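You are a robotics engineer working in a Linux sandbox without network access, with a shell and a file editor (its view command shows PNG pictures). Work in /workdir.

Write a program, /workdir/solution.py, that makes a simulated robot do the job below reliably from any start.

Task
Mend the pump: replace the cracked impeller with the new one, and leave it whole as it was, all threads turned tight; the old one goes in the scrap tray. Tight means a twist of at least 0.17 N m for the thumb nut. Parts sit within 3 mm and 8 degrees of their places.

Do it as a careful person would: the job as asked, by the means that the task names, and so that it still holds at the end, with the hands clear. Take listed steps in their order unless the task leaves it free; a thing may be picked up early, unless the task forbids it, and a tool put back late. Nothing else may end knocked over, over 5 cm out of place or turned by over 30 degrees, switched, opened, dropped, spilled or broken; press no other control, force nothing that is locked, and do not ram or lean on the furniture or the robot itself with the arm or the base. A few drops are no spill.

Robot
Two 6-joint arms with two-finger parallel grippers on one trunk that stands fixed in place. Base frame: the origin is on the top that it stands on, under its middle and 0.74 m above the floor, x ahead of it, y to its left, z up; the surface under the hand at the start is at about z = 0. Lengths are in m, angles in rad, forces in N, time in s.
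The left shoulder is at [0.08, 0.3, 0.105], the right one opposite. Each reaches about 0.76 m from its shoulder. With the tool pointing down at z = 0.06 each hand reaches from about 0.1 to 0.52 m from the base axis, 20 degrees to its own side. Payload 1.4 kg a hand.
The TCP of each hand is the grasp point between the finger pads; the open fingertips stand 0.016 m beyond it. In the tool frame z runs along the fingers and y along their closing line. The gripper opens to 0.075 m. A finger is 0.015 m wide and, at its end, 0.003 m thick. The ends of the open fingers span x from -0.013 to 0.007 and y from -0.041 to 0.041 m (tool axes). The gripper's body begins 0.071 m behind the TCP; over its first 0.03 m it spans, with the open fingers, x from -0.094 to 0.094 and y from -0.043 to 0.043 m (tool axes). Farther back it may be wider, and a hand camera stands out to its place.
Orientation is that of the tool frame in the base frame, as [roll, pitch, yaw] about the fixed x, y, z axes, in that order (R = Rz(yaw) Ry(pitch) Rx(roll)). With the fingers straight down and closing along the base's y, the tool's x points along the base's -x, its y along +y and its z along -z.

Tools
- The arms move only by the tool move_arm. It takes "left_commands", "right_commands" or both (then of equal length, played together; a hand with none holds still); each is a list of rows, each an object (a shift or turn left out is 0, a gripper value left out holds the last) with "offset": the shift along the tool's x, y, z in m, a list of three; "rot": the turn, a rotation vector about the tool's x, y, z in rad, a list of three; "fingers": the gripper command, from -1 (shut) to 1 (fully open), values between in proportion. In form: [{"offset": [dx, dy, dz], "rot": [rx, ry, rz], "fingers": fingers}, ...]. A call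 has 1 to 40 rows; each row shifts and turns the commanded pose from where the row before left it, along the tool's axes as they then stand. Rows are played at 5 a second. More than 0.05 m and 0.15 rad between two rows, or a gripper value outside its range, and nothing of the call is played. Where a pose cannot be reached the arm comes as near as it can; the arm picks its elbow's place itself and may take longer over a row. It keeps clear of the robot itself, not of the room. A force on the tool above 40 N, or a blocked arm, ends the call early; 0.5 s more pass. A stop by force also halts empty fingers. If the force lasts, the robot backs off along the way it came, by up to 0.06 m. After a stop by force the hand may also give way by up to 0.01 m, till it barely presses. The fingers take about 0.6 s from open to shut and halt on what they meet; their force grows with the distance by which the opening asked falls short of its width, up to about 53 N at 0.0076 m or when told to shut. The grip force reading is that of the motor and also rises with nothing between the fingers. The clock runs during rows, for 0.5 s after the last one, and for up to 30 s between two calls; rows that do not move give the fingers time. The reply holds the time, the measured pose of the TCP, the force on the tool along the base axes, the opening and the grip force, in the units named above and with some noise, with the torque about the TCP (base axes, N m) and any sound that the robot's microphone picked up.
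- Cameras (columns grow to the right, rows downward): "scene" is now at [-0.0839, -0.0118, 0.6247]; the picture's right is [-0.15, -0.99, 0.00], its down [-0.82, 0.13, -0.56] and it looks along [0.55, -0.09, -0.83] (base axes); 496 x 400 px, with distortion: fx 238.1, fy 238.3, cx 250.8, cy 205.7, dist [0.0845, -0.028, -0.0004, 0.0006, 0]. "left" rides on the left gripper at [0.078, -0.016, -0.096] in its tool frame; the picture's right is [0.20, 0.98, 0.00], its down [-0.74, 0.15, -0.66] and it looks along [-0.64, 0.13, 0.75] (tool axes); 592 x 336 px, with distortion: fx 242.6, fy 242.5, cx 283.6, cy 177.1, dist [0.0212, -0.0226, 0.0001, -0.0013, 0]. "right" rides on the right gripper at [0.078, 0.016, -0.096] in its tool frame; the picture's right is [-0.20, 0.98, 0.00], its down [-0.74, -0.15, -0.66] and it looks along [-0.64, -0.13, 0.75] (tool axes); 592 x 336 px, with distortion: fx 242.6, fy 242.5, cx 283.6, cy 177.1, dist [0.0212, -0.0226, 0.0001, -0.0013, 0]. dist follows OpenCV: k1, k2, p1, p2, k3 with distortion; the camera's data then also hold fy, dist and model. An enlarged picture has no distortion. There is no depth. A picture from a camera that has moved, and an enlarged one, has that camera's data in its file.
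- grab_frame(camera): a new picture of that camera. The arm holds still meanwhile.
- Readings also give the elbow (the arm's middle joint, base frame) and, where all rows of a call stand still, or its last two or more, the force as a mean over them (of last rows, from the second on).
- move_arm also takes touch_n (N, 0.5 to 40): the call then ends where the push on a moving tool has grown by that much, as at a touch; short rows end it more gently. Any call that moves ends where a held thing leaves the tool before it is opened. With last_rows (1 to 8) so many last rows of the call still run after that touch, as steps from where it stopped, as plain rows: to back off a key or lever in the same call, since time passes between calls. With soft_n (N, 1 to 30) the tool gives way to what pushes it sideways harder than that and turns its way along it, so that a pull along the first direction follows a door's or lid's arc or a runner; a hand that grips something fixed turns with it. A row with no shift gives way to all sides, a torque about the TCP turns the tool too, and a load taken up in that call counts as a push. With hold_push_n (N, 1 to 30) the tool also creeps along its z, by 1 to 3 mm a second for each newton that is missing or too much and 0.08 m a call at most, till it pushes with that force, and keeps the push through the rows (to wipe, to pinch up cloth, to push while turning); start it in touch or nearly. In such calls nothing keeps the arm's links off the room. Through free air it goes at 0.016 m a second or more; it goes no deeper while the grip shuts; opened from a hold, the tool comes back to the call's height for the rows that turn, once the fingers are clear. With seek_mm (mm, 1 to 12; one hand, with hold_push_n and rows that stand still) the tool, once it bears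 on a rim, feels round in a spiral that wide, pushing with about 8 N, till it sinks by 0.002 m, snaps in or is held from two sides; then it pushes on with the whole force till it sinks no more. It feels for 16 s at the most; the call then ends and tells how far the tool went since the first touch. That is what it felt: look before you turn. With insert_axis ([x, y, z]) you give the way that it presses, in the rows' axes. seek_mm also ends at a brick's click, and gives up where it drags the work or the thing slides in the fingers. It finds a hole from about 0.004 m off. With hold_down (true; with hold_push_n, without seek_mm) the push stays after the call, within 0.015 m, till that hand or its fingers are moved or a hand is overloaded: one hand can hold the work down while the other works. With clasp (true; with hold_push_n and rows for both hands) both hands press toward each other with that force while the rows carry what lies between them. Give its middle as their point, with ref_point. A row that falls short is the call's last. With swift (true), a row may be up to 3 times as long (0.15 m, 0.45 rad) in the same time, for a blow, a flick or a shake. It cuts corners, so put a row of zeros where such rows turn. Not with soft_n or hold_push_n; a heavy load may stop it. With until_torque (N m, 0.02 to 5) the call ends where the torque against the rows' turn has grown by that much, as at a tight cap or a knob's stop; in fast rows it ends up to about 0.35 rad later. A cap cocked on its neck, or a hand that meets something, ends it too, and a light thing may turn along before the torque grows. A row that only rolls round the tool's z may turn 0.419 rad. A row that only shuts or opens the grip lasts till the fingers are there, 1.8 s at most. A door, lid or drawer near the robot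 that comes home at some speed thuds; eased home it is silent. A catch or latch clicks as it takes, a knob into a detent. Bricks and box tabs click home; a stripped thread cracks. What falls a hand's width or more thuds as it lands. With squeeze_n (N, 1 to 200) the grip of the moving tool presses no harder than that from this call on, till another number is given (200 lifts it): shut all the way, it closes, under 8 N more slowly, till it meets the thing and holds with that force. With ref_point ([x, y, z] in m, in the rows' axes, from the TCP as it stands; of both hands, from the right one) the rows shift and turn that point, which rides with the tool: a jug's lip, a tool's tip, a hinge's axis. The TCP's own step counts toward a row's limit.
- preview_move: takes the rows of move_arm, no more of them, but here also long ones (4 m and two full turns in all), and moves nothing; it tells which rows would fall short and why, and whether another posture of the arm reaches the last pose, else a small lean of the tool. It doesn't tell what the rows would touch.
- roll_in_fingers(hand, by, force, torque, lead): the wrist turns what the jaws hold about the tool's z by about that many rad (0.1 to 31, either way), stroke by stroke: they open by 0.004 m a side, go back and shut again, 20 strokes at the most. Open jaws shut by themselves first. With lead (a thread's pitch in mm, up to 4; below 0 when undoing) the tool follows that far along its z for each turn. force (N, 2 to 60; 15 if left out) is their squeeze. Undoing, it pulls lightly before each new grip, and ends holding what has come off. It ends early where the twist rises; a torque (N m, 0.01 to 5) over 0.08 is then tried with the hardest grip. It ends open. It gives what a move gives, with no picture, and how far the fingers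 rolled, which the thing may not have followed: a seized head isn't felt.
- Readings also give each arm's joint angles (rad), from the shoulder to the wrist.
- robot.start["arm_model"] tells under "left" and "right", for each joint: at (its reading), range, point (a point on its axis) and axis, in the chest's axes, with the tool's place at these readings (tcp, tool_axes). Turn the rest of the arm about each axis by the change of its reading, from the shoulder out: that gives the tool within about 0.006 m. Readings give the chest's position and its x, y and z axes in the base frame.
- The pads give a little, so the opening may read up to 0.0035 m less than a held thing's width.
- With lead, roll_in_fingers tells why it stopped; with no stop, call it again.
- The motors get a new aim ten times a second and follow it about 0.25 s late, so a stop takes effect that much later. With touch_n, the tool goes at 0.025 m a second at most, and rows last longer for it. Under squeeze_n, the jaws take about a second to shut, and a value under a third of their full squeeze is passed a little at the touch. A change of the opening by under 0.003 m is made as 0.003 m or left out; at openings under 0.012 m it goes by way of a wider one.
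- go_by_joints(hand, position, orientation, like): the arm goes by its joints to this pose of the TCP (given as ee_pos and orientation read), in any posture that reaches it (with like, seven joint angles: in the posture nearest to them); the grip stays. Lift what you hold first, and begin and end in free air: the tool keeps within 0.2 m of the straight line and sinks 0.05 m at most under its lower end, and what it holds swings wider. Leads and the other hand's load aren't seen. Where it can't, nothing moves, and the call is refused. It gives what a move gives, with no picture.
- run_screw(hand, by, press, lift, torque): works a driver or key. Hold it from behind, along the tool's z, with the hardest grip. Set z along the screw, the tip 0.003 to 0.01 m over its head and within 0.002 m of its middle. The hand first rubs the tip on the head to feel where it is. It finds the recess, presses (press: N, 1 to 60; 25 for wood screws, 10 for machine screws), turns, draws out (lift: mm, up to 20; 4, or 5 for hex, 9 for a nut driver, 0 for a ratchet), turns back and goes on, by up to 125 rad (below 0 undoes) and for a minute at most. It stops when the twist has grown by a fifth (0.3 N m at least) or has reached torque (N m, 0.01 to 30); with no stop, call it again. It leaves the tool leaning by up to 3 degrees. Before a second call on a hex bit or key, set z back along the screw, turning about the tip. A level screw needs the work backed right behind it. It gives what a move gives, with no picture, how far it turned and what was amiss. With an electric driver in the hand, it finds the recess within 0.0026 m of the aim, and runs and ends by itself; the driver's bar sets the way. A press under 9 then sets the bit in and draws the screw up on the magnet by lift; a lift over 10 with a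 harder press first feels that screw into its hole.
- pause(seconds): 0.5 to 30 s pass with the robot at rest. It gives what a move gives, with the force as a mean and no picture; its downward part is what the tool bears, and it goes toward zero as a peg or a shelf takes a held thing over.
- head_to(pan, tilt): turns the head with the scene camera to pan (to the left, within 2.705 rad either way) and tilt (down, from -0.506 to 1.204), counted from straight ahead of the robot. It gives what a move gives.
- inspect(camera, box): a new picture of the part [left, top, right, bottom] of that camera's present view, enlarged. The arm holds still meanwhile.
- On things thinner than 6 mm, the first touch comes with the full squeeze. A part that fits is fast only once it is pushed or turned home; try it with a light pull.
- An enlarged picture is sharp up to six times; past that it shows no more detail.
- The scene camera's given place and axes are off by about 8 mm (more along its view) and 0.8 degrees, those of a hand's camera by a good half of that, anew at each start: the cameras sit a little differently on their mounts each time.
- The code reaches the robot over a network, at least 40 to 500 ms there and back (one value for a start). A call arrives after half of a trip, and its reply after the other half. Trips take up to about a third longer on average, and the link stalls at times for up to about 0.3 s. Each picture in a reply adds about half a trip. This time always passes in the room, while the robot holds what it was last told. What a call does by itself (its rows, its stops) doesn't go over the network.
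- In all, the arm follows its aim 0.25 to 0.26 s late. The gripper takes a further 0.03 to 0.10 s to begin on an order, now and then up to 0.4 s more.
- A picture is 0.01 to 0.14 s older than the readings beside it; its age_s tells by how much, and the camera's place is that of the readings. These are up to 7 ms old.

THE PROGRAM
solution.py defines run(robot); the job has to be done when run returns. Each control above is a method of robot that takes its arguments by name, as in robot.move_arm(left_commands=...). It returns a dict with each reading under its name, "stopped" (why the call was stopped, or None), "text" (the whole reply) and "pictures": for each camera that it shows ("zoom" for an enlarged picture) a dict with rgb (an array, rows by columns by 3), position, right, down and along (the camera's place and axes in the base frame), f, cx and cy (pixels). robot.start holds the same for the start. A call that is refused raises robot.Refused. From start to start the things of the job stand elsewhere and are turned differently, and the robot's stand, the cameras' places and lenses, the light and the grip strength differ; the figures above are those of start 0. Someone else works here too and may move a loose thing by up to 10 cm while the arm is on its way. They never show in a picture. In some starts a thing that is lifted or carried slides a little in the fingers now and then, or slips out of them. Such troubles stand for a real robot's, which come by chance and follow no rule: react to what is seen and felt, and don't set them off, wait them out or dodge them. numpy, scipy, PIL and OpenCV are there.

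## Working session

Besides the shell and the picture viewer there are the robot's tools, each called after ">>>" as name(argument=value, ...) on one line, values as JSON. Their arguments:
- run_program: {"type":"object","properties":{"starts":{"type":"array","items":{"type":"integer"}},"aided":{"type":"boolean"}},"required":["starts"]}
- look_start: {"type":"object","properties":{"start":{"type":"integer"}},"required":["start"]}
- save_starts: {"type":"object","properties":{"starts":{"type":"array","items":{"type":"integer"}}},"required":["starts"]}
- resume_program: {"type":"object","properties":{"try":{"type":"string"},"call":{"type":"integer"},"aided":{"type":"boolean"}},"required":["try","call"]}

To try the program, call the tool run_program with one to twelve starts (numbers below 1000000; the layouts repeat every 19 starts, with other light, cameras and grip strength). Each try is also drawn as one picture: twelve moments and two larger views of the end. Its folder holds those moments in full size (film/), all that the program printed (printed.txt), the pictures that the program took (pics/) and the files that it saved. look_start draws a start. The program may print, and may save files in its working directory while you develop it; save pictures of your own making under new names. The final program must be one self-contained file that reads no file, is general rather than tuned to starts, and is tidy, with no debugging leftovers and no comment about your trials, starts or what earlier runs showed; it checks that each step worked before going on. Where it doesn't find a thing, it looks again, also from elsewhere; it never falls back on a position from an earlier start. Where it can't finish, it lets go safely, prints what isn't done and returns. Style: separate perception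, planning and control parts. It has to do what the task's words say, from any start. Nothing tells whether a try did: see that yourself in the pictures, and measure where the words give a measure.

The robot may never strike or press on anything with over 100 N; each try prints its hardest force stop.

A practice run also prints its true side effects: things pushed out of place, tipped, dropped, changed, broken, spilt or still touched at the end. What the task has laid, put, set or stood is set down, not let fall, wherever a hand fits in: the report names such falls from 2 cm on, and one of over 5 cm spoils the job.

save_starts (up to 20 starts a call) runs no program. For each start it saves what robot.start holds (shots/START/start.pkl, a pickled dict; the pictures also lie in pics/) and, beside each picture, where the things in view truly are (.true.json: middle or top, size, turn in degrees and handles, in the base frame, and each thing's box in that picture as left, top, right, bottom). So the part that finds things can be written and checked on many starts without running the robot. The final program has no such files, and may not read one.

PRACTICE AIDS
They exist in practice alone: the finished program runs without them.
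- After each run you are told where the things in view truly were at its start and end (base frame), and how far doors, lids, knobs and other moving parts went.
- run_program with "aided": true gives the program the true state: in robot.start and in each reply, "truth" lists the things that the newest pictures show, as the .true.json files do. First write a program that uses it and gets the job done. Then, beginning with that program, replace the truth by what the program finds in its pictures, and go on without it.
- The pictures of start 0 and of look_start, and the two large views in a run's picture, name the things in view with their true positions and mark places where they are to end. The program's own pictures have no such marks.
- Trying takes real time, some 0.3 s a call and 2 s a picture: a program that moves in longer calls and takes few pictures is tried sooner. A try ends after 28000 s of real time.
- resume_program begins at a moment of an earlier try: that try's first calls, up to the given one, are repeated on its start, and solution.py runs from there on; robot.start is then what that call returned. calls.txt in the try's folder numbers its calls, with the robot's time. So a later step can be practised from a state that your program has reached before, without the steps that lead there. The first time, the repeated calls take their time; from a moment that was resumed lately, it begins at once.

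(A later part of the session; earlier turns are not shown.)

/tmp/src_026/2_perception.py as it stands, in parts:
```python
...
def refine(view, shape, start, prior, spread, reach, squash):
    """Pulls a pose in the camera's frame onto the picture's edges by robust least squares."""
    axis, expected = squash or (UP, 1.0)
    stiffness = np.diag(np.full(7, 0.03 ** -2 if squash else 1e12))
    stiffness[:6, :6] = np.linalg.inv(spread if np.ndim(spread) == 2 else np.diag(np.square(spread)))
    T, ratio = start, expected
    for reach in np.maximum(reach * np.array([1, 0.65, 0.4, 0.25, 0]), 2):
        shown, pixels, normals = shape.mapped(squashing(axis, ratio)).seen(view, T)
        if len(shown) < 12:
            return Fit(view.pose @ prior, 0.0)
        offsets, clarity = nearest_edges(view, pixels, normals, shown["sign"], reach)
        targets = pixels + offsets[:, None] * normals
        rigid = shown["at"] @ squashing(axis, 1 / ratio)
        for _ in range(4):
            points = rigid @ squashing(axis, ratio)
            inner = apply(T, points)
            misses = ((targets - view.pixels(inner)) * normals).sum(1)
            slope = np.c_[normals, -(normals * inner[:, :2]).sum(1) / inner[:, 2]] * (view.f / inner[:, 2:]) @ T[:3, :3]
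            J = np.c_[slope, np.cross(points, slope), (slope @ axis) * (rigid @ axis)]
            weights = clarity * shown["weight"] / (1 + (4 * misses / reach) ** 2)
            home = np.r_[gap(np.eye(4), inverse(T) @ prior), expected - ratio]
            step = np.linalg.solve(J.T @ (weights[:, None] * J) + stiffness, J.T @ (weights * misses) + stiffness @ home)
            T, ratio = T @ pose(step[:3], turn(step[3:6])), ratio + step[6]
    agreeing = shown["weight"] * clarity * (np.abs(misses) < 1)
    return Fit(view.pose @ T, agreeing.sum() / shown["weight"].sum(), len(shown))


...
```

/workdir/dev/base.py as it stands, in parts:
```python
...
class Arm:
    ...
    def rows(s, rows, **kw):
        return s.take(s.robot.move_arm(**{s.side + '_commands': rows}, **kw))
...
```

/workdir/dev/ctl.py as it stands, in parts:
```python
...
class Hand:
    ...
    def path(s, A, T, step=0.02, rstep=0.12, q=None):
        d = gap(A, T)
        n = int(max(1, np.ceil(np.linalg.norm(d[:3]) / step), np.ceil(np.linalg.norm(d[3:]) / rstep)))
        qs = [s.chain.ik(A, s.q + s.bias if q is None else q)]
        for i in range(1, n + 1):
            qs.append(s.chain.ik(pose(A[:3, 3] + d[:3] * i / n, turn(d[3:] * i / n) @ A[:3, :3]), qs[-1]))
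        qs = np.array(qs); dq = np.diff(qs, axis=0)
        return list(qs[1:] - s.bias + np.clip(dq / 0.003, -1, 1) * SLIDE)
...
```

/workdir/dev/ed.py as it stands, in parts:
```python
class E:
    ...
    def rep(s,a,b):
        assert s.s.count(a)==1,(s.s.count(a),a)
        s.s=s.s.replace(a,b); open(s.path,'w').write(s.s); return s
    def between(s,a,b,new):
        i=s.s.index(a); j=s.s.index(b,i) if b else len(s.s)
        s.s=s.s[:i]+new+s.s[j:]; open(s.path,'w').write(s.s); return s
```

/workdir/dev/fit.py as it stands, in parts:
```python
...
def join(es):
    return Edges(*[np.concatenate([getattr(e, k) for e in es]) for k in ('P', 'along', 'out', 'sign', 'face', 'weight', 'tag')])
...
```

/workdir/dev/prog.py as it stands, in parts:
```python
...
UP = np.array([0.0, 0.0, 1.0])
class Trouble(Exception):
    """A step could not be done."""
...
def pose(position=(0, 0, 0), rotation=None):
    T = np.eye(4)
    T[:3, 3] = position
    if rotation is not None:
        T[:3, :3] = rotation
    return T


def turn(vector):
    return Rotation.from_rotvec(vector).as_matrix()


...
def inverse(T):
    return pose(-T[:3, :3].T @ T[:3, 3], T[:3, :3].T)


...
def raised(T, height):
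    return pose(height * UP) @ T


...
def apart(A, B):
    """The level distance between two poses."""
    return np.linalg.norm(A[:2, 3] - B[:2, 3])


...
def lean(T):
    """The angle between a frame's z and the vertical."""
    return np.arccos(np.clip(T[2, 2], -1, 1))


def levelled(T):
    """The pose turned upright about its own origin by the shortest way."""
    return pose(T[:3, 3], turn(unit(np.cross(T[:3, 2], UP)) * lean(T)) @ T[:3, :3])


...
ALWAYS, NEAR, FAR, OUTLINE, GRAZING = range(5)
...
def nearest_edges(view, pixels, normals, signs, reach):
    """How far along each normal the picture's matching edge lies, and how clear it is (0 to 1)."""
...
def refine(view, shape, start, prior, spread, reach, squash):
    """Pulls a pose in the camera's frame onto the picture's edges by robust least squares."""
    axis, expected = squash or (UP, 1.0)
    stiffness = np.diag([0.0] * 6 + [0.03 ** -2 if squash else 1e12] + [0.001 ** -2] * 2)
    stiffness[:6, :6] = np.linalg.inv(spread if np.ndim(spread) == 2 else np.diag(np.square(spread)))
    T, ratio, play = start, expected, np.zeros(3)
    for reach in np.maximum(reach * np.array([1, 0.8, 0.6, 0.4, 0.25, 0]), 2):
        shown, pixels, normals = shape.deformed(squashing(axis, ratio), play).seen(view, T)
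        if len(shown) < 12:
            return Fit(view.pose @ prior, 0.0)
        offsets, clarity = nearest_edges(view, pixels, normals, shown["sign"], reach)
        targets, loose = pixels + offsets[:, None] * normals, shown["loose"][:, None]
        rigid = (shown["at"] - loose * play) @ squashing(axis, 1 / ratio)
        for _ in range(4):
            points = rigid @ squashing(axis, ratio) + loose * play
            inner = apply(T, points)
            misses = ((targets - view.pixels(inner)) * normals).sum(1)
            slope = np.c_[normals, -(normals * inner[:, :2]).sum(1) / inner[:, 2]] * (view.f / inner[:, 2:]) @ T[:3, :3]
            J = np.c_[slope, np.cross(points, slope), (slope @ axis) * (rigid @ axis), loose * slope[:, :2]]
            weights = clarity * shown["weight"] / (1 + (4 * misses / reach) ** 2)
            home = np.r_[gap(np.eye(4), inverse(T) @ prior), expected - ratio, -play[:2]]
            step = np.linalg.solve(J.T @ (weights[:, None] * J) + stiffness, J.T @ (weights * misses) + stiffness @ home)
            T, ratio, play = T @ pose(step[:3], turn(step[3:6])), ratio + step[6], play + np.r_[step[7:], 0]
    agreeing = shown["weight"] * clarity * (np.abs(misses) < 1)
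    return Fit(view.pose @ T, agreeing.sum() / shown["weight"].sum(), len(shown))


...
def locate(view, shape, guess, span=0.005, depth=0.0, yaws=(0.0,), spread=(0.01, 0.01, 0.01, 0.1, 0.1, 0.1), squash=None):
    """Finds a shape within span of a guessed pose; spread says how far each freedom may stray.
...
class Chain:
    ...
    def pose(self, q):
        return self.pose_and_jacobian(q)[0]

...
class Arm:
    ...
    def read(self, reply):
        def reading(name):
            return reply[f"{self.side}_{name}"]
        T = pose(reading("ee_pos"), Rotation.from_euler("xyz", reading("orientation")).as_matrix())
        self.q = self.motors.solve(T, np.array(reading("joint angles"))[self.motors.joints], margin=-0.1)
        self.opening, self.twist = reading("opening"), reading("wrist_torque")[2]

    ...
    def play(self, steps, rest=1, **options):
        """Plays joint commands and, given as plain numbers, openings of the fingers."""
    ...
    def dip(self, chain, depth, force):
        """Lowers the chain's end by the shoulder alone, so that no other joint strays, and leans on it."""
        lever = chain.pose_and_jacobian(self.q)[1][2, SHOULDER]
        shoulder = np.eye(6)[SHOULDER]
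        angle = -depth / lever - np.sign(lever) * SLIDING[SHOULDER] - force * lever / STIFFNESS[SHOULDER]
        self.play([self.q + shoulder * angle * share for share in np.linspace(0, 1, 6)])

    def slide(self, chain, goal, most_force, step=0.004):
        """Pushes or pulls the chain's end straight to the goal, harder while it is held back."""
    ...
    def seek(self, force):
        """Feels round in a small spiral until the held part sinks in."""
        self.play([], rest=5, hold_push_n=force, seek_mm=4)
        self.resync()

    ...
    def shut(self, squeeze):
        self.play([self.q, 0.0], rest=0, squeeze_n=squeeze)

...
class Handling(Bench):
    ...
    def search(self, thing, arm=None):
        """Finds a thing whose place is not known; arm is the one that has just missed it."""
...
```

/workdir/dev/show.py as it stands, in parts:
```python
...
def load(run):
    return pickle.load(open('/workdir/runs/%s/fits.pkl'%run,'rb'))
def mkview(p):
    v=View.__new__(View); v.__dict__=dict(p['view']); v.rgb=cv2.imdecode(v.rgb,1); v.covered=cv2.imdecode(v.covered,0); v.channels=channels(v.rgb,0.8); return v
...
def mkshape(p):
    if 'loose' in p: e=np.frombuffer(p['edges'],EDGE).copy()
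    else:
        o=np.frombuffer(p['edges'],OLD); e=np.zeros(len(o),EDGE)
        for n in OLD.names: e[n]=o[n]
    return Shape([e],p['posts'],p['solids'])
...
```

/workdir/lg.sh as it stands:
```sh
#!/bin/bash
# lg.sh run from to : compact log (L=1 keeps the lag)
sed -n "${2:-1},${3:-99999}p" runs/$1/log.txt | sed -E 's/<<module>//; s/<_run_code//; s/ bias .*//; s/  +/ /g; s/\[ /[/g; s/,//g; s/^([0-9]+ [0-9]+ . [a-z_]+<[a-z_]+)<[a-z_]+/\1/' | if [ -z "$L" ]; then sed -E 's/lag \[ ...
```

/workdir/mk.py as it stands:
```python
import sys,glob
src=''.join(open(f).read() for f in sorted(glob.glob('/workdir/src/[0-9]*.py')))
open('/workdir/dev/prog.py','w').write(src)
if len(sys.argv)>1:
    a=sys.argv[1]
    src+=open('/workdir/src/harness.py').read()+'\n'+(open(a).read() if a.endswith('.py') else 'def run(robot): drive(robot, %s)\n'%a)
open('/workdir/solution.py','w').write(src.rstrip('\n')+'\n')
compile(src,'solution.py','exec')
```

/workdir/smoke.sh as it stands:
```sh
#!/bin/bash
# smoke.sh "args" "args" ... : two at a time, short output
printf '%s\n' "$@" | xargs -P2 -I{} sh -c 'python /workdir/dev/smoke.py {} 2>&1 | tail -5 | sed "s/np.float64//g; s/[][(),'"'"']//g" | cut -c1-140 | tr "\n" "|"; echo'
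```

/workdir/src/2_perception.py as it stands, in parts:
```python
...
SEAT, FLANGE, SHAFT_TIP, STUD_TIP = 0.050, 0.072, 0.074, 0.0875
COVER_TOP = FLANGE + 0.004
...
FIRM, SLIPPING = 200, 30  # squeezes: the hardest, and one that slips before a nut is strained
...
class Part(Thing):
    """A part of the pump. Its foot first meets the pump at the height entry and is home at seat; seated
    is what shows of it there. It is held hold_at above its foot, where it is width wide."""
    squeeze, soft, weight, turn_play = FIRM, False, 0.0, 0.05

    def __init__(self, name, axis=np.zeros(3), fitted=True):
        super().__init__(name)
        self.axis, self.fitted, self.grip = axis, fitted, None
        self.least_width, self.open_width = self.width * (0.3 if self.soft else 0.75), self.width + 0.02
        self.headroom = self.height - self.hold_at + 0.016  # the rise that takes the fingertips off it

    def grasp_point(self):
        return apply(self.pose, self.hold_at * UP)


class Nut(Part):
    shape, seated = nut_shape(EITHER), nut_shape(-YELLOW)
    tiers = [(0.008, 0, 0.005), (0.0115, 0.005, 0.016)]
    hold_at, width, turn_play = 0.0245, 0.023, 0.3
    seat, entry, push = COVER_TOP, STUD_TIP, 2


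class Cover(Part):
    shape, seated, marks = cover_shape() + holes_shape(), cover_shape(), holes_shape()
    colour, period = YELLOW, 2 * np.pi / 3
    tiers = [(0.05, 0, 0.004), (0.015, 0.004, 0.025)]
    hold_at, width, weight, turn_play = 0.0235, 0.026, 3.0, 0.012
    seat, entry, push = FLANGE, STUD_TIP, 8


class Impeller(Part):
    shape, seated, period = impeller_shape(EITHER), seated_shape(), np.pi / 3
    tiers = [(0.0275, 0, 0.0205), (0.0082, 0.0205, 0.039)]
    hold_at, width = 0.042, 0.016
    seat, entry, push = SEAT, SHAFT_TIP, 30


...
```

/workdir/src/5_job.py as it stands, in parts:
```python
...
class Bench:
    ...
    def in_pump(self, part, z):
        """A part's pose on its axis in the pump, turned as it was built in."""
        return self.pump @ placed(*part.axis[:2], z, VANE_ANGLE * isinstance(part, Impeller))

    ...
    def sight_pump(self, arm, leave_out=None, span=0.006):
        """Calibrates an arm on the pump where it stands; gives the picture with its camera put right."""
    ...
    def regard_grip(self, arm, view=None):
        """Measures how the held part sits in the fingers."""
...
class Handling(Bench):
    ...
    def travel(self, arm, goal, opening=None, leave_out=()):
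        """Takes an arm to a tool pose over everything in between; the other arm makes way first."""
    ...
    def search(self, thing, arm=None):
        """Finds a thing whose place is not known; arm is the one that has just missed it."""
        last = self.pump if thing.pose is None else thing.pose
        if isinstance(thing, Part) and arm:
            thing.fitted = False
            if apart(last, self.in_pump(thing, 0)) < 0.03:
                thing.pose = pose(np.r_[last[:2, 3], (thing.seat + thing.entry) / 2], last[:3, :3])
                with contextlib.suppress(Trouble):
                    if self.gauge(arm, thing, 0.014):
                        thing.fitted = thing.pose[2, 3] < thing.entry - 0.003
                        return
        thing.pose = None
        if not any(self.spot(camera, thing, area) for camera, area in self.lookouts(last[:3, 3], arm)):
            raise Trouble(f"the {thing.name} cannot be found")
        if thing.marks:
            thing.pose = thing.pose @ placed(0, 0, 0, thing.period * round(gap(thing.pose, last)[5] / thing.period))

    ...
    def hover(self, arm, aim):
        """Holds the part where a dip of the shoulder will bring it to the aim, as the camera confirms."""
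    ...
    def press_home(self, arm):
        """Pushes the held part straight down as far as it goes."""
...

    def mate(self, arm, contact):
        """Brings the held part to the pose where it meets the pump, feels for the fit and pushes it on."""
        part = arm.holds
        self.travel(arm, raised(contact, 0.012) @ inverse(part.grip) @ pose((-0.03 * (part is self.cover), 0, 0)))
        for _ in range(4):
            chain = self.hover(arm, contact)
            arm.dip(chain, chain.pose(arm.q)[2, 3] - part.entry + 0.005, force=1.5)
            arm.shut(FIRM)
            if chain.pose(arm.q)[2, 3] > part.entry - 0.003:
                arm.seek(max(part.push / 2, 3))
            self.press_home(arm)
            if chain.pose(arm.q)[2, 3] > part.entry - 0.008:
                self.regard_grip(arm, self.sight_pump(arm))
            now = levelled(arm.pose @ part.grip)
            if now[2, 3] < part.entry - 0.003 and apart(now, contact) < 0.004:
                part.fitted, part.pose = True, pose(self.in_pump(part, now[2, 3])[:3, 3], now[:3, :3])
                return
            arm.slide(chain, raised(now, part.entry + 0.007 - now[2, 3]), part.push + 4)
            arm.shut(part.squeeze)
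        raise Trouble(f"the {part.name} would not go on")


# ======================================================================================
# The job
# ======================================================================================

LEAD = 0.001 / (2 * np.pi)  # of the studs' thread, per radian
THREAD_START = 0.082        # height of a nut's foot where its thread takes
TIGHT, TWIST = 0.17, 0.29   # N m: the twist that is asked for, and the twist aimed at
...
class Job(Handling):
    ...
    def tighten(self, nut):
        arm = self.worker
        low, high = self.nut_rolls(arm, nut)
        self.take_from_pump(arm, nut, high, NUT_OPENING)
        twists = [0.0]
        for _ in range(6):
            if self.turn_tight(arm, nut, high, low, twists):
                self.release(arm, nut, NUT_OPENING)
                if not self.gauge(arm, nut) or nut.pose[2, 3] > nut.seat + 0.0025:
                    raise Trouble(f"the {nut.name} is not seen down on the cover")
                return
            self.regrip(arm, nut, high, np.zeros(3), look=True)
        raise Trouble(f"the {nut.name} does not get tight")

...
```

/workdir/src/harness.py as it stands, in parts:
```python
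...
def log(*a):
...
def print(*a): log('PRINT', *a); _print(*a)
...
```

View /tmp/a.png

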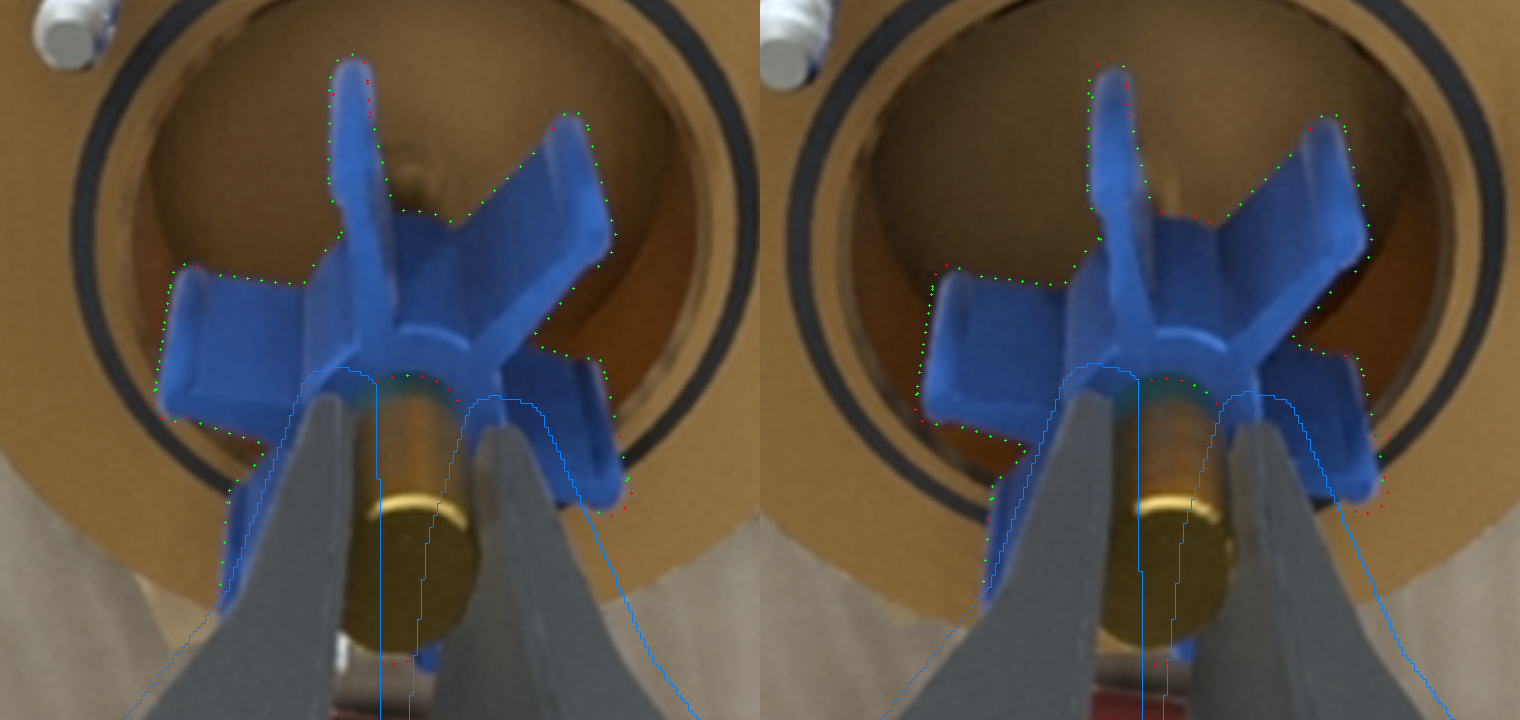

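```bash
cd /workdir; cat dev/ed.py; python - <<'E'
import sys; sys.path.insert(0,'dev')
from ed import E
e=E('src/2_perception.py')
e.rep('''    """Pulls a pose in the camera's frame onto the picture's edges by robust least squares."""
    axis, expected = squash or (UP, 1.0)
    stiffness = np.diag([0.0] * 6 + [0.03 ** -2 if squash else 1e12] + [0.001 ** -2] * 2)''',
'''    """Pulls a pose in the camera's frame onto the picture's edges by robust least squares.

    Fitted along with it are the squash, the play of a loose piece, and the swell: by how many
    pixels the colour of a thing bleeds over its outline."""
    axis, expected = squash or (UP, 1.0)
    stiffness = np.diag([0.0] * 6 + [0.03 ** -2 if squash else 1e12] + [0.001 ** -2] * 2 + [1.0])''')
e.rep("T, ratio, play = start, expected, np.zeros(3)\n","T, ratio, play, swell = start, expected, np.zeros(3), 0.0\n")
e.rep('''        offsets, clarity = nearest_edges(view, pixels, normals, shown["sign"], reach)
        targets, loose = pixels + offsets[:, None] * normals, shown["loose"][:, None]
''','''        loose, outline = shown["loose"][:, None], shown["shows"] >= OUTLINE
        pixels = pixels + swell * outline[:, None] * normals
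        offsets, clarity = nearest_edges(view, pixels, normals, shown["sign"], reach)
        targets = pixels + offsets[:, None] * normals
''')
e.rep("misses = ((targets - view.pixels(inner)) * normals).sum(1)\n","misses = ((targets - view.pixels(inner)) * normals).sum(1) - swell * outline\n")
e.rep("loose * slope[:, :2]]","loose * slope[:, :2], outline]")
e.rep("expected - ratio, -play[:2]]","expected - ratio, -play[:2], -swell]")
e.rep("            T, ratio, play = T @ pose(step[:3], turn(step[3:6])), ratio + step[6], play + np.r_[step[7:], 0]\n",
"            T, ratio = T @ pose(step[:3], turn(step[3:6])), ratio + step[6]\n            play, swell = play + np.r_[step[7:9], 0], swell + step[9]\n")
E
python mk.py; cat > /tmp/an3.py <<'E'
import sys,re,glob
sys.path.insert(0,'/workdir/dev')
from show import *
import prog
for f in sorted(glob.glob('/workdir/runs/02[48]_*/log.txt')):
    run=f[14:-8]; P=load(run); rows={}
    L=open(f).read().split('\n'); T=None; step=''; w=None
    for l in L:
        if l.startswith('==='): step=l
        s=l.strip()
        if s.startswith('T new'): T=s
        if 'new impeller' in step and s.startswith('fit') and ('regard_grip<hover' in s or 'regard<pick' in s) and T:
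            p=P[int(s.split()[1])]; v=mkview(p); sh=mkshape(p)
            fit=prog.locate(v,sh,p['guess'],*p['a'],**p['k'])
            fit=prog.locate(v,sh,fit.pose,*p['a'],**p['k'])
            tz=float(re.search(r', ([0-9.]+)\)',T).group(1))*1000-19.5
            rows.setdefault(s.split()[2][:11],[]).append((p['fit'][2,3]*1000-tz,fit.pose[2,3]*1000-tz,p['support'],fit.support,np.degrees(lean(p['fit'])),np.degrees(lean(fit.pose)),float(T.split()[-1])))
    for k,r in rows.items():
        r=np.array(r); print(run,k,len(r),'z old %.1f new %.1f  sup %.2f %.2f  lean old %.1f new %.1f true %.1f'%tuple(r.mean(0)),'sd %.1f %.1f'%tuple(r.std(0)[:2]))
E
python /tmp/an3.py
```

```text
class E:
    def __init__(s,path): s.path='/workdir/'+path; s.s=open(s.path).read()
    def rep(s,a,b):
        assert s.s.count(a)==1,(s.s.count(a),a)
        s.s=s.s.replace(a,b); open(s.path,'w').write(s.s); return s
    def between(s,a,b,new):
        i=s.s.index(a); j=s.s.index(b,i) if b else len(s.s)
        s.s=s.s[:i]+new+s.s[j:]; open(s.path,'w').write(s.s); return s
024_start11 regard_grip 2 z old -2.7 new -2.8  sup 0.82 0.85  lean old 1.1 new 1.8 true 1.5 sd 0.0 0.1
024_start16 regard_grip 3 z old -1.7 new -1.9  sup 0.90 0.91  lean old 1.5 new 1.7 true 1.7 sd 0.1 0.2
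024_start4 regard_grip 13 z old -2.4 new -2.8  sup 0.83 0.83  lean old 1.2 new 1.1 true 1.6 sd 0.5 0.4
028_start1 regard<pick 2 z old -1.4 new -1.7  sup 0.96 0.96  lean old 0.4 new 0.5 true 0.0 sd 0.0 0.1
028_start1 regard_grip 2 z old -0.7 new -1.3  sup 0.90 0.92  lean old 1.0 new 0.8 true 1.0 sd 0.1 0.1
028_start11 regard<pick 2 z old 0.1 new 0.0  sup 0.90 0.90  lean old 0.4 new 0.5 true 0.0 sd 0.1 0.2
028_start11 regard_grip 3 z old -0.8 new -1.0  sup 0.79 0.84  lean old 1.0 new 0.8 true 0.7 sd 0.3 0.4
028_start16 regard<pick 2 z old 0.4 new 0.3  sup 0.92 0.92  lean old 0.4 new 0.5 true 0.0 sd 0.4 0.3
028_start16 regard_grip 2 z old -0.1 new -0.5  sup 0.89 0.89  lean old 0.7 new 0.4 true 0.0 sd 0.1 0.2
028_start18 regard<pick 4 z old 1.3 new 1.0  sup 0.87 0.88  lean old 0.5 new 0.5 true 0.0 sd 1.2 1.3
028_start18 regard_grip 12 z old 2.9 new 1.1  sup 0.80 0.86  lean old 0.8 new 1.5 true 2.0 sd 1.1 1.5
028_start4 regard<pick 2 z old 0.8 new 0.6  sup 0.94 0.94  lean old 0.5 new 0.5 true 0.0 sd 0.1 0.3
028_start4 regard_grip 3 z old -0.6 new -0.7  sup 0.85 0.83  lean old 1.2 new 1.0 true 1.3 sd 0.3 0.3
028_start7 regard<pick 2 z old -1.5 new -1.6  sup 0.96 0.95  lean old 0.5 new 0.5 true 0.0 sd 0.1 0.2
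028_start7 regard_grip 2 z old -1.5 new -1.7  sup 0.89 0.89  lean old 0.3 new 0.3 true 1.0 sd 0.1 0.1
```

```bash
cd /workdir; a=$(grep -n "=== STEP 13" runs/028_start1/log.txt | cut -d: -f1);  W=150 ./lg.sh 028_start1 $a | grep -v "corrected\|sight_pump" | sed -E 's/\[[-0-9. ]*\] \[[-0-9. ]*\] roll/roll/' | head -90;  a=$(grep -n "=== STEP 1 " runs/028_start1/log.txt | cut -d: -f1); ./lg.sh 028_start1 1 40 | grep " T thumb"
```

```text
=== STEP 13 tighten thumb nut 1
552 950 r travel<take_from_pump roll 2.00 f [1.4 2.5 1.3] mz 0.0 w 0.0342
554 951 r move<grip roll 2.00 f [1.2 1.0 1.3] mz 0.01 w 0.0342
555 953 r move<grip roll 2.00 f [0.6 -0.1 1.0] mz -0.01 w 0.0342
556 954 r shut<close_on roll 2.00 f [-0.6 0.4 0.1] mz 0.02 w 0.0217
 T thumb nut (0.321 -0.048 0.084) -2.0 0
557 956 r turn_tight<tighten roll 1.82 f [-1.3 -2.8 -0.3] mz 0.07 w 0.0217 part [323.0 -45.8 75.9]
 T thumb nut (0.321 -0.048 0.084) -12.0 0
558 957 r turn_tight<tighten roll 1.64 f [-2.9 -3.9 -0.6] mz 0.06 w 0.0217 part [323.8 -46.9 75.9]
 T thumb nut (0.321 -0.048 0.084) -22.0 0
559 958 r turn_tight<tighten roll 1.47 f [-2.5 -2.0 -0.3] mz 0.06 w 0.0217 part [323.9 -47.6 76.1]
 T thumb nut (0.321 -0.048 0.084) -33.0 0
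560 960 r turn_tight<tighten roll 1.29 f [-2.7 -1.4 0.7] mz 0.06 w 0.0217 part [323.6 -47.7 76.1]
 T thumb nut (0.321 -0.048 0.084) -43.0 0
561 961 r turn_tight<tighten roll 1.10 f [-4.2 -2.4 -0.2] mz 0.03 w 0.0217 part [323.0 -47.7 75.8]
 T thumb nut (0.321 -0.048 0.084) -53.0 0
562 962 r turn_tight<tighten roll 0.92 f [-3.0 -2.0 -1.1] mz 0.08 w 0.0217 part [322.5 -47.7 75.8]
 T thumb nut (0.321 -0.048 0.084) -64.0 0
563 964 r turn_tight<tighten roll 0.74 f [-2.9 -1.6 -0.1] mz 0.09 w 0.0217 part [322.2 -47.8 75.8]
 T thumb nut (0.321 -0.048 0.084) -74.0 0
564 965 r turn_tight<tighten roll 0.56 f [-3.1 -1.9 0.2] mz 0.06 w 0.0217 part [321.7 -47.7 75.8]
 T thumb nut (0.321 -0.048 0.084) -84.0 0
565 966 r turn_tight<tighten roll 0.38 f [-3.6 -2.3 0.5] mz 0.05 w 0.0217 part [321.4 -47.4 75.5]
 T thumb nut (0.321 -0.048 0.084) -95.0 0
566 967 r turn_tight<tighten roll 0.20 f [-4.1 -1.3 -1.1] mz 0.01 w 0.0217 part [321.2 -47.1 75.3]
 T thumb nut (0.321 -0.048 0.084) -105.0 0
567 969 r turn_tight<tighten roll 0.02 f [-2.3 -0.4 -0.6] mz 0.07 w 0.0217 part [321.2 -46.7 75.4]
 T thumb nut (0.321 -0.048 0.084) -114.0 0
568 970 r turn_tight<tighten roll -0.14 f [-0.4 1.9 -0.1] mz 0.19 w 0.0217 part [320.8 -46.5 75.3]
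 T thumb nut (0.321 -0.048 0.084) -117.0 0
569 971 r turn_tight<tighten roll -0.19 f [1.7 2.3 1.5] mz 0.24 w 0.0217 part [320.8 -46.6 75.3]
 T thumb nut (0.321 -0.048 0.084) -120.0 0
570 973 r turn_tight<tighten roll -0.25 f [1.7 2.4 1.0] mz 0.28 w 0.0217 part [320.5 -46.3 75.3]
 T thumb nut (0.321 -0.048 0.084) -122.0 0
571 974 r turn_tight<tighten roll -0.30 f [2.1 2.0 1.2] mz 0.32 w 0.0217 part [320.8 -46.4 75.2]
 T thumb nut (0.26 -0.012 0.084) 8.0 0
572 975 r turn_tight<tighten roll -0.37 f [1.8 2.8 0.9] mz 0.3 w 0.0216 part [321.2 -45.9 75.2]
573 977 r turn_tight<tighten roll -0.44 f [1.6 3.4 0.4] mz 0.24 w 0.0214 part [321.7 -45.6 75.1]
574 978 r turn_tight<tighten roll -0.50 f [0.9 1.9 0.0] mz 0.23 w 0.0214 part [322.2 -45.5 75.0]
 T thumb nut (0.321 -0.048 0.084) -123.0 0
575 979 r turn_tight<tighten roll -0.54 f [0.2 3.2 0.8] mz 0.33 w 0.0212 part [322.5 -45.4 74.9]
 T thumb nut (0.321 -0.048 0.084) -125.0 0
576 981 r turn_tight<tighten roll -0.60 f [1.6 2.8 0.8] mz 0.39 w 0.0212 part [322.4 -45.1 74.8]
577 982 r let_go<release roll -0.59 f [-1.5 0.0 0.1] mz -0.02 w 0.0342
578 983 r move<release roll -0.59 f [-3.6 -3.1 -1.5] mz -0.02 w 0.0342
 fit 129 gauge<tighten 0.54 64 at [323.7 -46.6 75.2] by [-0.0 0.0 -0.8] [0.0 -0.0 0.0] 0.0s
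CHECKPOINT 13 call 579
=== STEP 14 clear the hands
581 988 r travel<go_home roll -0.00 f [-3.8 0.8 -1.4] mz -0.02 w 0.0342
CHECKPOINT 14 call 581
 T thumb nut (0.321 -0.048 0.084) -90.0 0
 T thumb nut (0.259 -0.012 0.084) -90.0 0
 T thumb nut (0.26 -0.084 0.084) -90.0 0
 T thumb nut (0.26 -0.012 0.084) -90.0 0
 T thumb nut (0.321 -0.048 0.085) 139.0 0
 T thumb nut (0.259 -0.084 0.084) -90.0 0
 T thumb nut (0.321 -0.048 0.085) 8.0 0
```

```bash
cd /workdir; cat > dev/tight.py <<'E'
import sys,re
for run in sys.argv[1:]:
    L=open('/workdir/runs/%s/log.txt'%run).read().split('\n'); step=''; out={}
    for l in L:
        if l.startswith('==='): step=l[9:]
        if 'tighten thumb' in step:
            o=out.setdefault(step,[])
            if 'turn_tight' in l: o.append(float(re.search(r'mz (\S+)',l).group(1)))
            if 'gauge<tighten' in l: o.append('sup %s z %s'%(l.split()[3],re.search(r'at \[.* (.*?)\] by',l).group(1)))
    for k,o in out.items(): print(run[4:],k[-5:],len(o),' '.join(str(x) for x in o[-11:]))
E
python dev/tight.py 028_start{1,4,7,11,16,18}; grep -h "gauge<install\|regard<scrap\|gauge<unscrew" runs/028_*/log.txt | awk '{print $3,$4,$5,$9,$11,$12,$13}' | sort | head -40
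```

```text
start1 nut 3 32 0.06 0.04 0.05 0.04 0.05 0.1 0.27 0.29 0.41 sup 0.51 z 0.7 sup 0.59 z 74.8
start1 nut 2 14 0.02 0.01 0.09 0.18 0.17 0.22 0.29 0.33 0.39 sup 0.65 z 0.1 sup 0.74 z 75.6
start1 nut 1 22 0.19 0.24 0.28 0.32 0.3 0.24 0.23 0.33 0.39 sup 0.69 z -0.9 sup 0.54 z 75.2
start4 nut 3 15 0.06 0.07 0.05 0.06 0.15 0.2 0.26 0.33 0.37 sup 0.69 z -0.1 sup 0.68 z 75.8
start4 nut 2 13 0.06 0.02 0.06 0.05 0.03 0.1 0.24 0.29 0.37 sup 0.67 z 0.2 sup 0.60 z 75.6
start4 nut 1 15 0.06 0.07 0.08 0.05 0.08 0.05 0.11 0.27 0.35 sup 0.74 z -0.7 sup 0.58 z 76.1
start7 nut 3 17 0.08 0.02 0.08 0.13 0.2 0.2 0.23 0.34 0.39 sup 0.62 z 0.6 sup 0.63 z 75.8
start7 nut 2 6 0.18 0.24 0.34 0.34 sup 0.72 z -0.0 sup 0.60 z 76.0
start7 nut 1 18 0.05 0.04 0.04 0.04 0.16 0.24 0.22 0.28 0.38 sup 0.71 z 0.1 sup 0.59 z 75.9
start11 nut 3 4 0.37 0.61 sup 0.70 z -0.2 sup 0.69 z 76.5
start11 nut 2 11 0.03 0.07 0.06 0.11 0.24 0.23 0.26 0.3 0.38 sup 0.80 z 0.7 sup 0.67 z 76.3
start11 nut 1 14 0.04 0.08 0.03 0.05 0.06 0.13 0.29 0.28 0.41 sup 0.76 z 0.2 sup 0.58 z 76.4
start16 nut 3 4 0.43 0.49 sup 0.83 z -0.4 sup 0.71 z 76.2
start16 nut 2 13 0.01 0.04 0.05 0.13 0.12 0.19 0.27 0.31 0.34 sup 0.82 z -0.3 sup 0.67 z 76.2
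start16 nut 1 14 0.0 0.03 0.07 0.01 0.09 0.24 0.27 0.31 0.42 sup 0.75 z 0.4 sup 0.58 z 76.1
start18 nut 3 6 0.21 0.26 0.39 0.47 sup 0.78 z -0.2 sup 0.74 z 76.1
start18 nut 2 10 0.05 0.08 0.15 0.19 0.23 0.24 0.33 0.36 sup 0.59 z 0.5 sup 0.68 z 75.7
start18 nut 1 23 0.03 0.08 0.05 0.19 0.27 0.25 0.34 0.32 0.37 sup 0.64 z -0.4 sup 0.69 z 75.8
gauge<install<<module> 0.74 127 72.4] [-0.4 -0.8 0.1]
gauge<install<<module> 0.80 125 73.1] [-0.3 0.5 1.0]
gauge<install<<module> 0.81 124 72.2] [-0.3 0.0 0.9]
gauge<install<<module> 0.82 127 72.5] [0.1 -0.5 0.5]
gauge<install<<module> 0.83 127 72.4] [-0.3 0.4 0.3]
gauge<install<<module> 0.91 127 72.2] [-0.4 0.1 0.3]
gauge<install<fit_new 0.85 104 50.4] [-0.0 0.0 2.7]
gauge<install<fit_new 0.87 104 50.5] [0.1 0.0 2.5]
gauge<install<fit_new 0.92 101 51.1] [-0.1 -0.0 3.0]
gauge<install<fit_new 0.94 100 50.4] [0.1 -0.1 1.9]
gauge<install<fit_new 0.95 99 51.0] [0.0 0.0 0.6]
gauge<install<fit_new 0.98 98 50.4] [-0.0 0.1 2.3]
regard<scrap_old<<module> 0.76 73 0.2] [-0.8 -1.4 -1.4]
regard<scrap_old<<module> 0.78 68 -1.7] [0.2 0.1 0.0]
regard<scrap_old<<module> 0.79 70 0.5] [-1.9 0.9 0.2]
regard<scrap_old<<module> 0.85 64 -0.2] [1.3 0.3 -5.0]
regard<scrap_old<<module> 0.89 85 0.3] [0.4 -0.7 0.6]
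regard<scrap_old<<module> 0.91 58 4.8] [0.9 -2.2 4.4]
regard<scrap_old<<module> 0.91 77 1.6] [-2.3 0.8 2.0]
regard<scrap_old<<module> 0.97 64 -1.7] [0.6 -3.5 -1.6]
regard<scrap_old<<module> 0.97 67 3.4] [-0.2 0.5 -0.5]
regard<scrap_old<<module> 0.97 88 1.6] [-0.6 0.7 0.1]
regard<scrap_old<<module> 0.98 65 3.9] [-0.5 -2.1 4.1]
regard<scrap_old<<module> 1.00 73 1.5] [-0.2 -5.5 1.4]
sight_pump<gauge<install 0.71 117 -0.6] [0.3 0.1 -0.6]
sight_pump<gauge<install 0.77 127 -0.2] [0.3 0.9 -0.2]
sight_pump<gauge<install 0.79 116 -0.4] [-1.0 -0.1 -0.4]
sight_pump<gauge<install 0.79 315 -0.1] [0.4 0.1 -0.1]
sight_pump<gauge<install 0.81 119 -0.6] [-0.4 -0.3 -0.6]
sight_pump<gauge<install 0.82 130 -0.4] [1.4 1.7 -0.4]
sight_pump<gauge<install 0.82 151 -0.2] [0.0 0.6 -0.2]
sight_pump<gauge<install 0.84 335 0.1] [-0.3 0.4 0.1]
sight_pump<gauge<install 0.86 320 0.0] [0.5 0.6 0.0]
sight_pump<gauge<install 0.86 321 -0.4] [1.2 0.8 -0.4]
sight_pump<gauge<install 0.87 320 0.1] [-0.2 0.1 0.1]
sight_pump<gauge<install 0.90 346 0.6] [-0.5 -0.5 0.6]
```

```bash
cd /workdir; for s in 11 16; do a=$(grep -n "=== STEP 11" runs/028_start$s/log.txt | cut -d: -f1); L=1 W=170 ./lg.sh 028_start$s $((a-9)) $((a+20)) | grep -v "corrected\|sight_pump" | sed -E 's/\[[-0-9. ]*\] \[[-0-9. ]*\] roll/roll/' ; done
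```

```text
 fit 124 gauge<regrip<screw_on 0.66 64 at [258.6 -25.6 76.5] by [0.5 -0.3 -0.1] [0.1 0.1 -0.0] 0.0s
486 796 l shut<close_on roll 2.00 lag [0 6 -10 8 -1 -5] f [-1.9 1.3 0.4] mz 0.04 w 0.0218
 T thumb nut (0.259 -0.034 0.084) 12.0 0
487 798 l wind<screw_on roll -1.22 lag [7 -21 28 -16 2 -40] f [2.9 -4.7 3.0] mz 0.32 w 0.0218 part [259.0 -26.0 77.2]
 T thumb nut (0.26 -0.034 0.084) 12.0 0
488 799 l let_go<release roll -1.22 lag [2 3 -2 0 0 2] f [-1.3 2.2 -1.1] mz 0.01 w 0.0337
489 801 l move<release roll -1.22 lag [-1 8 0 0 2 -1] f [-0.6 0.5 0.3] mz -0.01 w 0.0337
CHECKPOINT 10 call 489
=== STEP 11 tighten thumb nut 3
491 806 l travel<take_from_pump roll 2.00 lag [5 -11 4 -2 3 8] f [0.8 -1.9 1.2] mz -0.01 w 0.0337
493 807 l move<grip roll 2.00 lag [2 6 -2 -2 3 2] f [0.9 -1.9 1.1] mz -0.04 w 0.0337
494 808 l move<grip roll 2.00 lag [3 4 7 -7 2 -1] f [0.4 -0.8 0.5] mz -0.01 w 0.0337
495 809 l shut<close_on roll 2.00 lag [2 -1 1 1 -1 1] f [0.1 -0.1 0.9] mz 0.03 w 0.0211
 T thumb nut (0.259 -0.034 0.084) 6.0 0
496 811 l turn_tight<tighten roll 1.86 lag [-3 12 -10 -1 -2 -52] f [-3.1 1.2 0.2] mz 0.37 w 0.0211 part [258.3 -24.8 75.9]
 T thumb nut (0.259 -0.034 0.084) 4.0 0
497 812 l turn_tight<tighten roll 1.81 lag [2 13 -11 -8 -1 -60] f [-0.9 -0.8 0.5] mz 0.61 w 0.0211 part [257.9 -25.1 76.1]
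 T thumb nut (0.259 -0.034 0.084) 3.0 0
498 813 l let_go<release roll 1.82 lag [1 -1 1 -2 0 -2] f [-0.7 1.0 -1.2] mz 0.01 w 0.034
499 814 l move<release roll 1.81 lag [1 13 -18 12 0 3] f [-1.8 2.0 -1.7] mz 0.01 w 0.034
 fit 127 gauge<tighten 0.69 64 at [258.2 -25.5 76.5] by [0.1 -0.2 0.5] [0.1 0.0 -0.0] 0.0s
CHECKPOINT 11 call 500
=== STEP 12 tighten thumb nut 2
502 818 l travel<take_from_pump roll 2.00 lag [-1 -5 4 -5 2 6] f [1.2 -1.0 0.8] mz -0.02 w 0.034
481 782 l regrip<screw_on roll 2.00 lag [3 -10 9 -9 2 10] f [2.1 -2.3 1.9] mz -0.04 w 0.0338
 fit 122 gauge<regrip<screw_on 0.71 64 at [257.1 20.0 76.3] by [0.6 -0.2 0.3] [0.1 0.1 0.0] 0.0s
483 784 l shut<close_on roll 2.00 lag [-2 -2 0 4 -3 -3] f [0.0 0.3 -0.8] mz 0.03 w 0.0216
484 785 l wind<screw_on roll 0.40 lag [8 11 -9 4 5 -41] f [-3.1 4.1 0.3] mz 0.33 w 0.0216 part [257.5 19.2 76.1]
485 786 l let_go<release roll 0.40 lag [1 1 0 1 1 -2] f [0.2 0.8 0.2] mz 0.03 w 0.0336
486 788 l move<release roll 0.40 lag [1 6 -6 8 0 2] f [-1.2 2.0 -1.2] mz 0.01 w 0.0336
CHECKPOINT 10 call 486
=== STEP 11 tighten thumb nut 3
488 792 l travel<take_from_pump roll 2.00 lag [3 -12 10 -7 3 11] f [2.0 -1.5 1.1] mz -0.09 w 0.0336
490 793 l move<grip roll 2.00 lag [3 7 6 -7 0 6] f [0.2 -0.4 2.1] mz 0.01 w 0.0336
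491 794 l move<grip roll 2.00 lag [0 10 3 -4 -1 -3] f [1.0 0.1 0.4] mz -0.04 w 0.0336
492 796 l shut<close_on roll 2.00 lag [1 0 1 -1 0 1] f [0.1 -0.9 0.0] mz 0.03 w 0.0212
 T thumb nut (0.259 0.016 0.084) 9.0 0
493 797 l turn_tight<tighten roll 1.87 lag [-3 15 -14 1 -2 -58] f [-2.5 0.3 -0.4] mz 0.43 w 0.0212 part [256.8 21.4 75.6]
 T thumb nut (0.259 0.016 0.084) 7.0 0
494 798 l turn_tight<tighten roll 1.81 lag [0 12 -11 -9 -1 -59] f [-1.4 0.7 -0.9] mz 0.49 w 0.0212 part [255.7 20.4 75.7]
495 799 l let_go<release roll 1.81 lag [1 0 1 0 1 -1] f [0.0 -1.2 0.4] mz 0.04 w 0.0342
496 800 l move<release roll 1.81 lag [1 5 -10 10 0 -1] f [-2.3 0.7 -1.3] mz 0.0 w 0.0342
 fit 125 gauge<tighten 0.71 64 at [256.8 20.0 76.2] by [0.3 -0.2 0.2] [0.1 0.0 0.0] 0.0s
CHECKPOINT 11 call 497
=== STEP 12 tighten thumb nut 2
499 804 l travel<take_from_pump roll 2.00 lag [-1 -4 2 -2 1 8] f [2.9 -2.1 1.3] mz -0.04 w 0.0342
```

```bash
cd /workdir; python - <<'E'
import sys; sys.path.insert(0,'dev')
from ed import E
e=E('src/2_perception.py')
e.rep('''    """A part of the pump. Its foot first meets the pump at the height entry and is home at seat; seated
    is what shows of it there. It is held hold_at above its foot, where it is width wide."""''',
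'''    """A part of the pump. Its foot first meets the pump at the height entry, is on once it has sunk by
    bite, and is home at seat; seated is what shows of it there. It is held hold_at above its foot,
    where it is width wide."""''')
e.rep("seat, entry, push = COVER_TOP, STUD_TIP, 2","seat, entry, bite, push = COVER_TOP, STUD_TIP, 0.004, 2")
e.rep("seat, entry, push = FLANGE, STUD_TIP, 8","seat, entry, bite, push = FLANGE, STUD_TIP, 0.006, 8")
e.rep("seat, entry, push = SEAT, SHAFT_TIP, 30","seat, entry, bite, push = SEAT, SHAFT_TIP, 0.008, 30")
e=E('src/5_job.py')
e.rep("thing.fitted = thing.pose[2, 3] < thing.entry - 0.003","thing.fitted = thing.pose[2, 3] < thing.entry - thing.bite")
e.between("    def mate(self, arm, contact):","\n\n# ====",'''    def mate(self, arm, contact):
        """Brings the held part to the pose where it meets the pump, feels for the fit and pushes it on.

        A part that stays on top is at a known height, which shows how far along its line of sight the
        camera misplaces it; the next aim allows for that."""
        part, error = arm.holds, np.zeros(3)
        self.travel(arm, raised(contact, 0.012) @ inverse(part.grip) @ pose((-0.03 * (part is self.cover), 0, 0)))
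        for _ in range(5):
            chain = self.hover(arm, pose(error) @ contact)
            entry = part.entry + error[2]
            arm.dip(chain, chain.pose(arm.q)[2, 3] - entry + 0.005, force=1.5)
            arm.shut(FIRM)
            if chain.pose(arm.q)[2, 3] > entry - part.bite and not part.soft:
                arm.seek(max(part.push / 2, 3))
            self.press_home(arm)
            if chain.pose(arm.q)[2, 3] > entry - part.bite - 0.005:
                self.regard_grip(arm, self.sight_pump(arm))
            now = levelled(arm.pose @ part.grip)
            if now[2, 3] < entry - part.bite and apart(now, contact) < 0.004:
                part.fitted, part.pose = True, pose(self.in_pump(part, now[2, 3])[:3, 3], now[:3, :3])
                return
            sight = now[:3, 3] - (arm.pose @ arm.mount)[:3, 3]
            if abs(now[2, 3] - part.entry) < 0.005:
                error = sight / sight[2] * np.clip(now[2, 3] - part.entry, -0.003, 0.003)
            arm.slide(chain, raised(now, part.entry + 0.009 - now[2, 3]), part.push + 4)
            arm.shut(part.squeeze)
        raise Trouble(f"the {part.name} would not go on")
''')
e.rep('''        twists = [0.0]
''','''        twists = [0.1]  # the nut may be down already, so the first steps are small
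''')
E
grep -n "entry" src/5_job.py | cut -c1-170; python mk.py; ./smoke.sh '0' | tail -3; python mk.py "last=14"
```

```text
246:                thing.pose = pose(np.r_[last[:2, 3], (thing.seat + thing.entry) / 2], last[:3, :3])
249:                        thing.fitted = thing.pose[2, 3] < thing.entry - thing.bite
408:            entry = part.entry + error[2]
409:            arm.dip(chain, chain.pose(arm.q)[2, 3] - entry + 0.005, force=1.5)
411:            if chain.pose(arm.q)[2, 3] > entry - part.bite and not part.soft:
414:            if chain.pose(arm.q)[2, 3] > entry - part.bite - 0.005:
417:            if now[2, 3] < entry - part.bite and apart(now, contact) < 0.004:
421:            if abs(now[2, 3] - part.entry) < 0.005:
422:                error = sight / sight[2] * np.clip(now[2, 3] - part.entry, -0.003, 0.003)
423:            arm.slide(chain, raised(now, part.entry + 0.009 - now[2, 3]), part.push + 4)
526:            contact = self.in_pump(nut, nut.entry)[:3, 3]
568:        above = self.in_pump(part, part.entry + part.hold_at)[:3, 3]
575:        arm.slide(chain, raised(part.pose, part.entry + 0.006 - part.pose[2, 3]), most_force)
576:        if chain.pose(arm.q)[2, 3] < part.entry:
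604:    def best_entry(self, arm, part, grip):
608:            contact = self.in_pump(part, part.entry) @ placed(0, 0, 0, yaw)
622:            self.fetch(arm, part, lambda T: self.best_entry(arm, part, inverse(T) @ levelled(part.pose))[0])
623:            self.mate(arm, self.best_entry(arm, part, part.grip)[1])
The pump is mended.|0 calls 358 16s clearance 0.0138 pick_up fetch screw_on lean 1.0 glide move hover mate|
```

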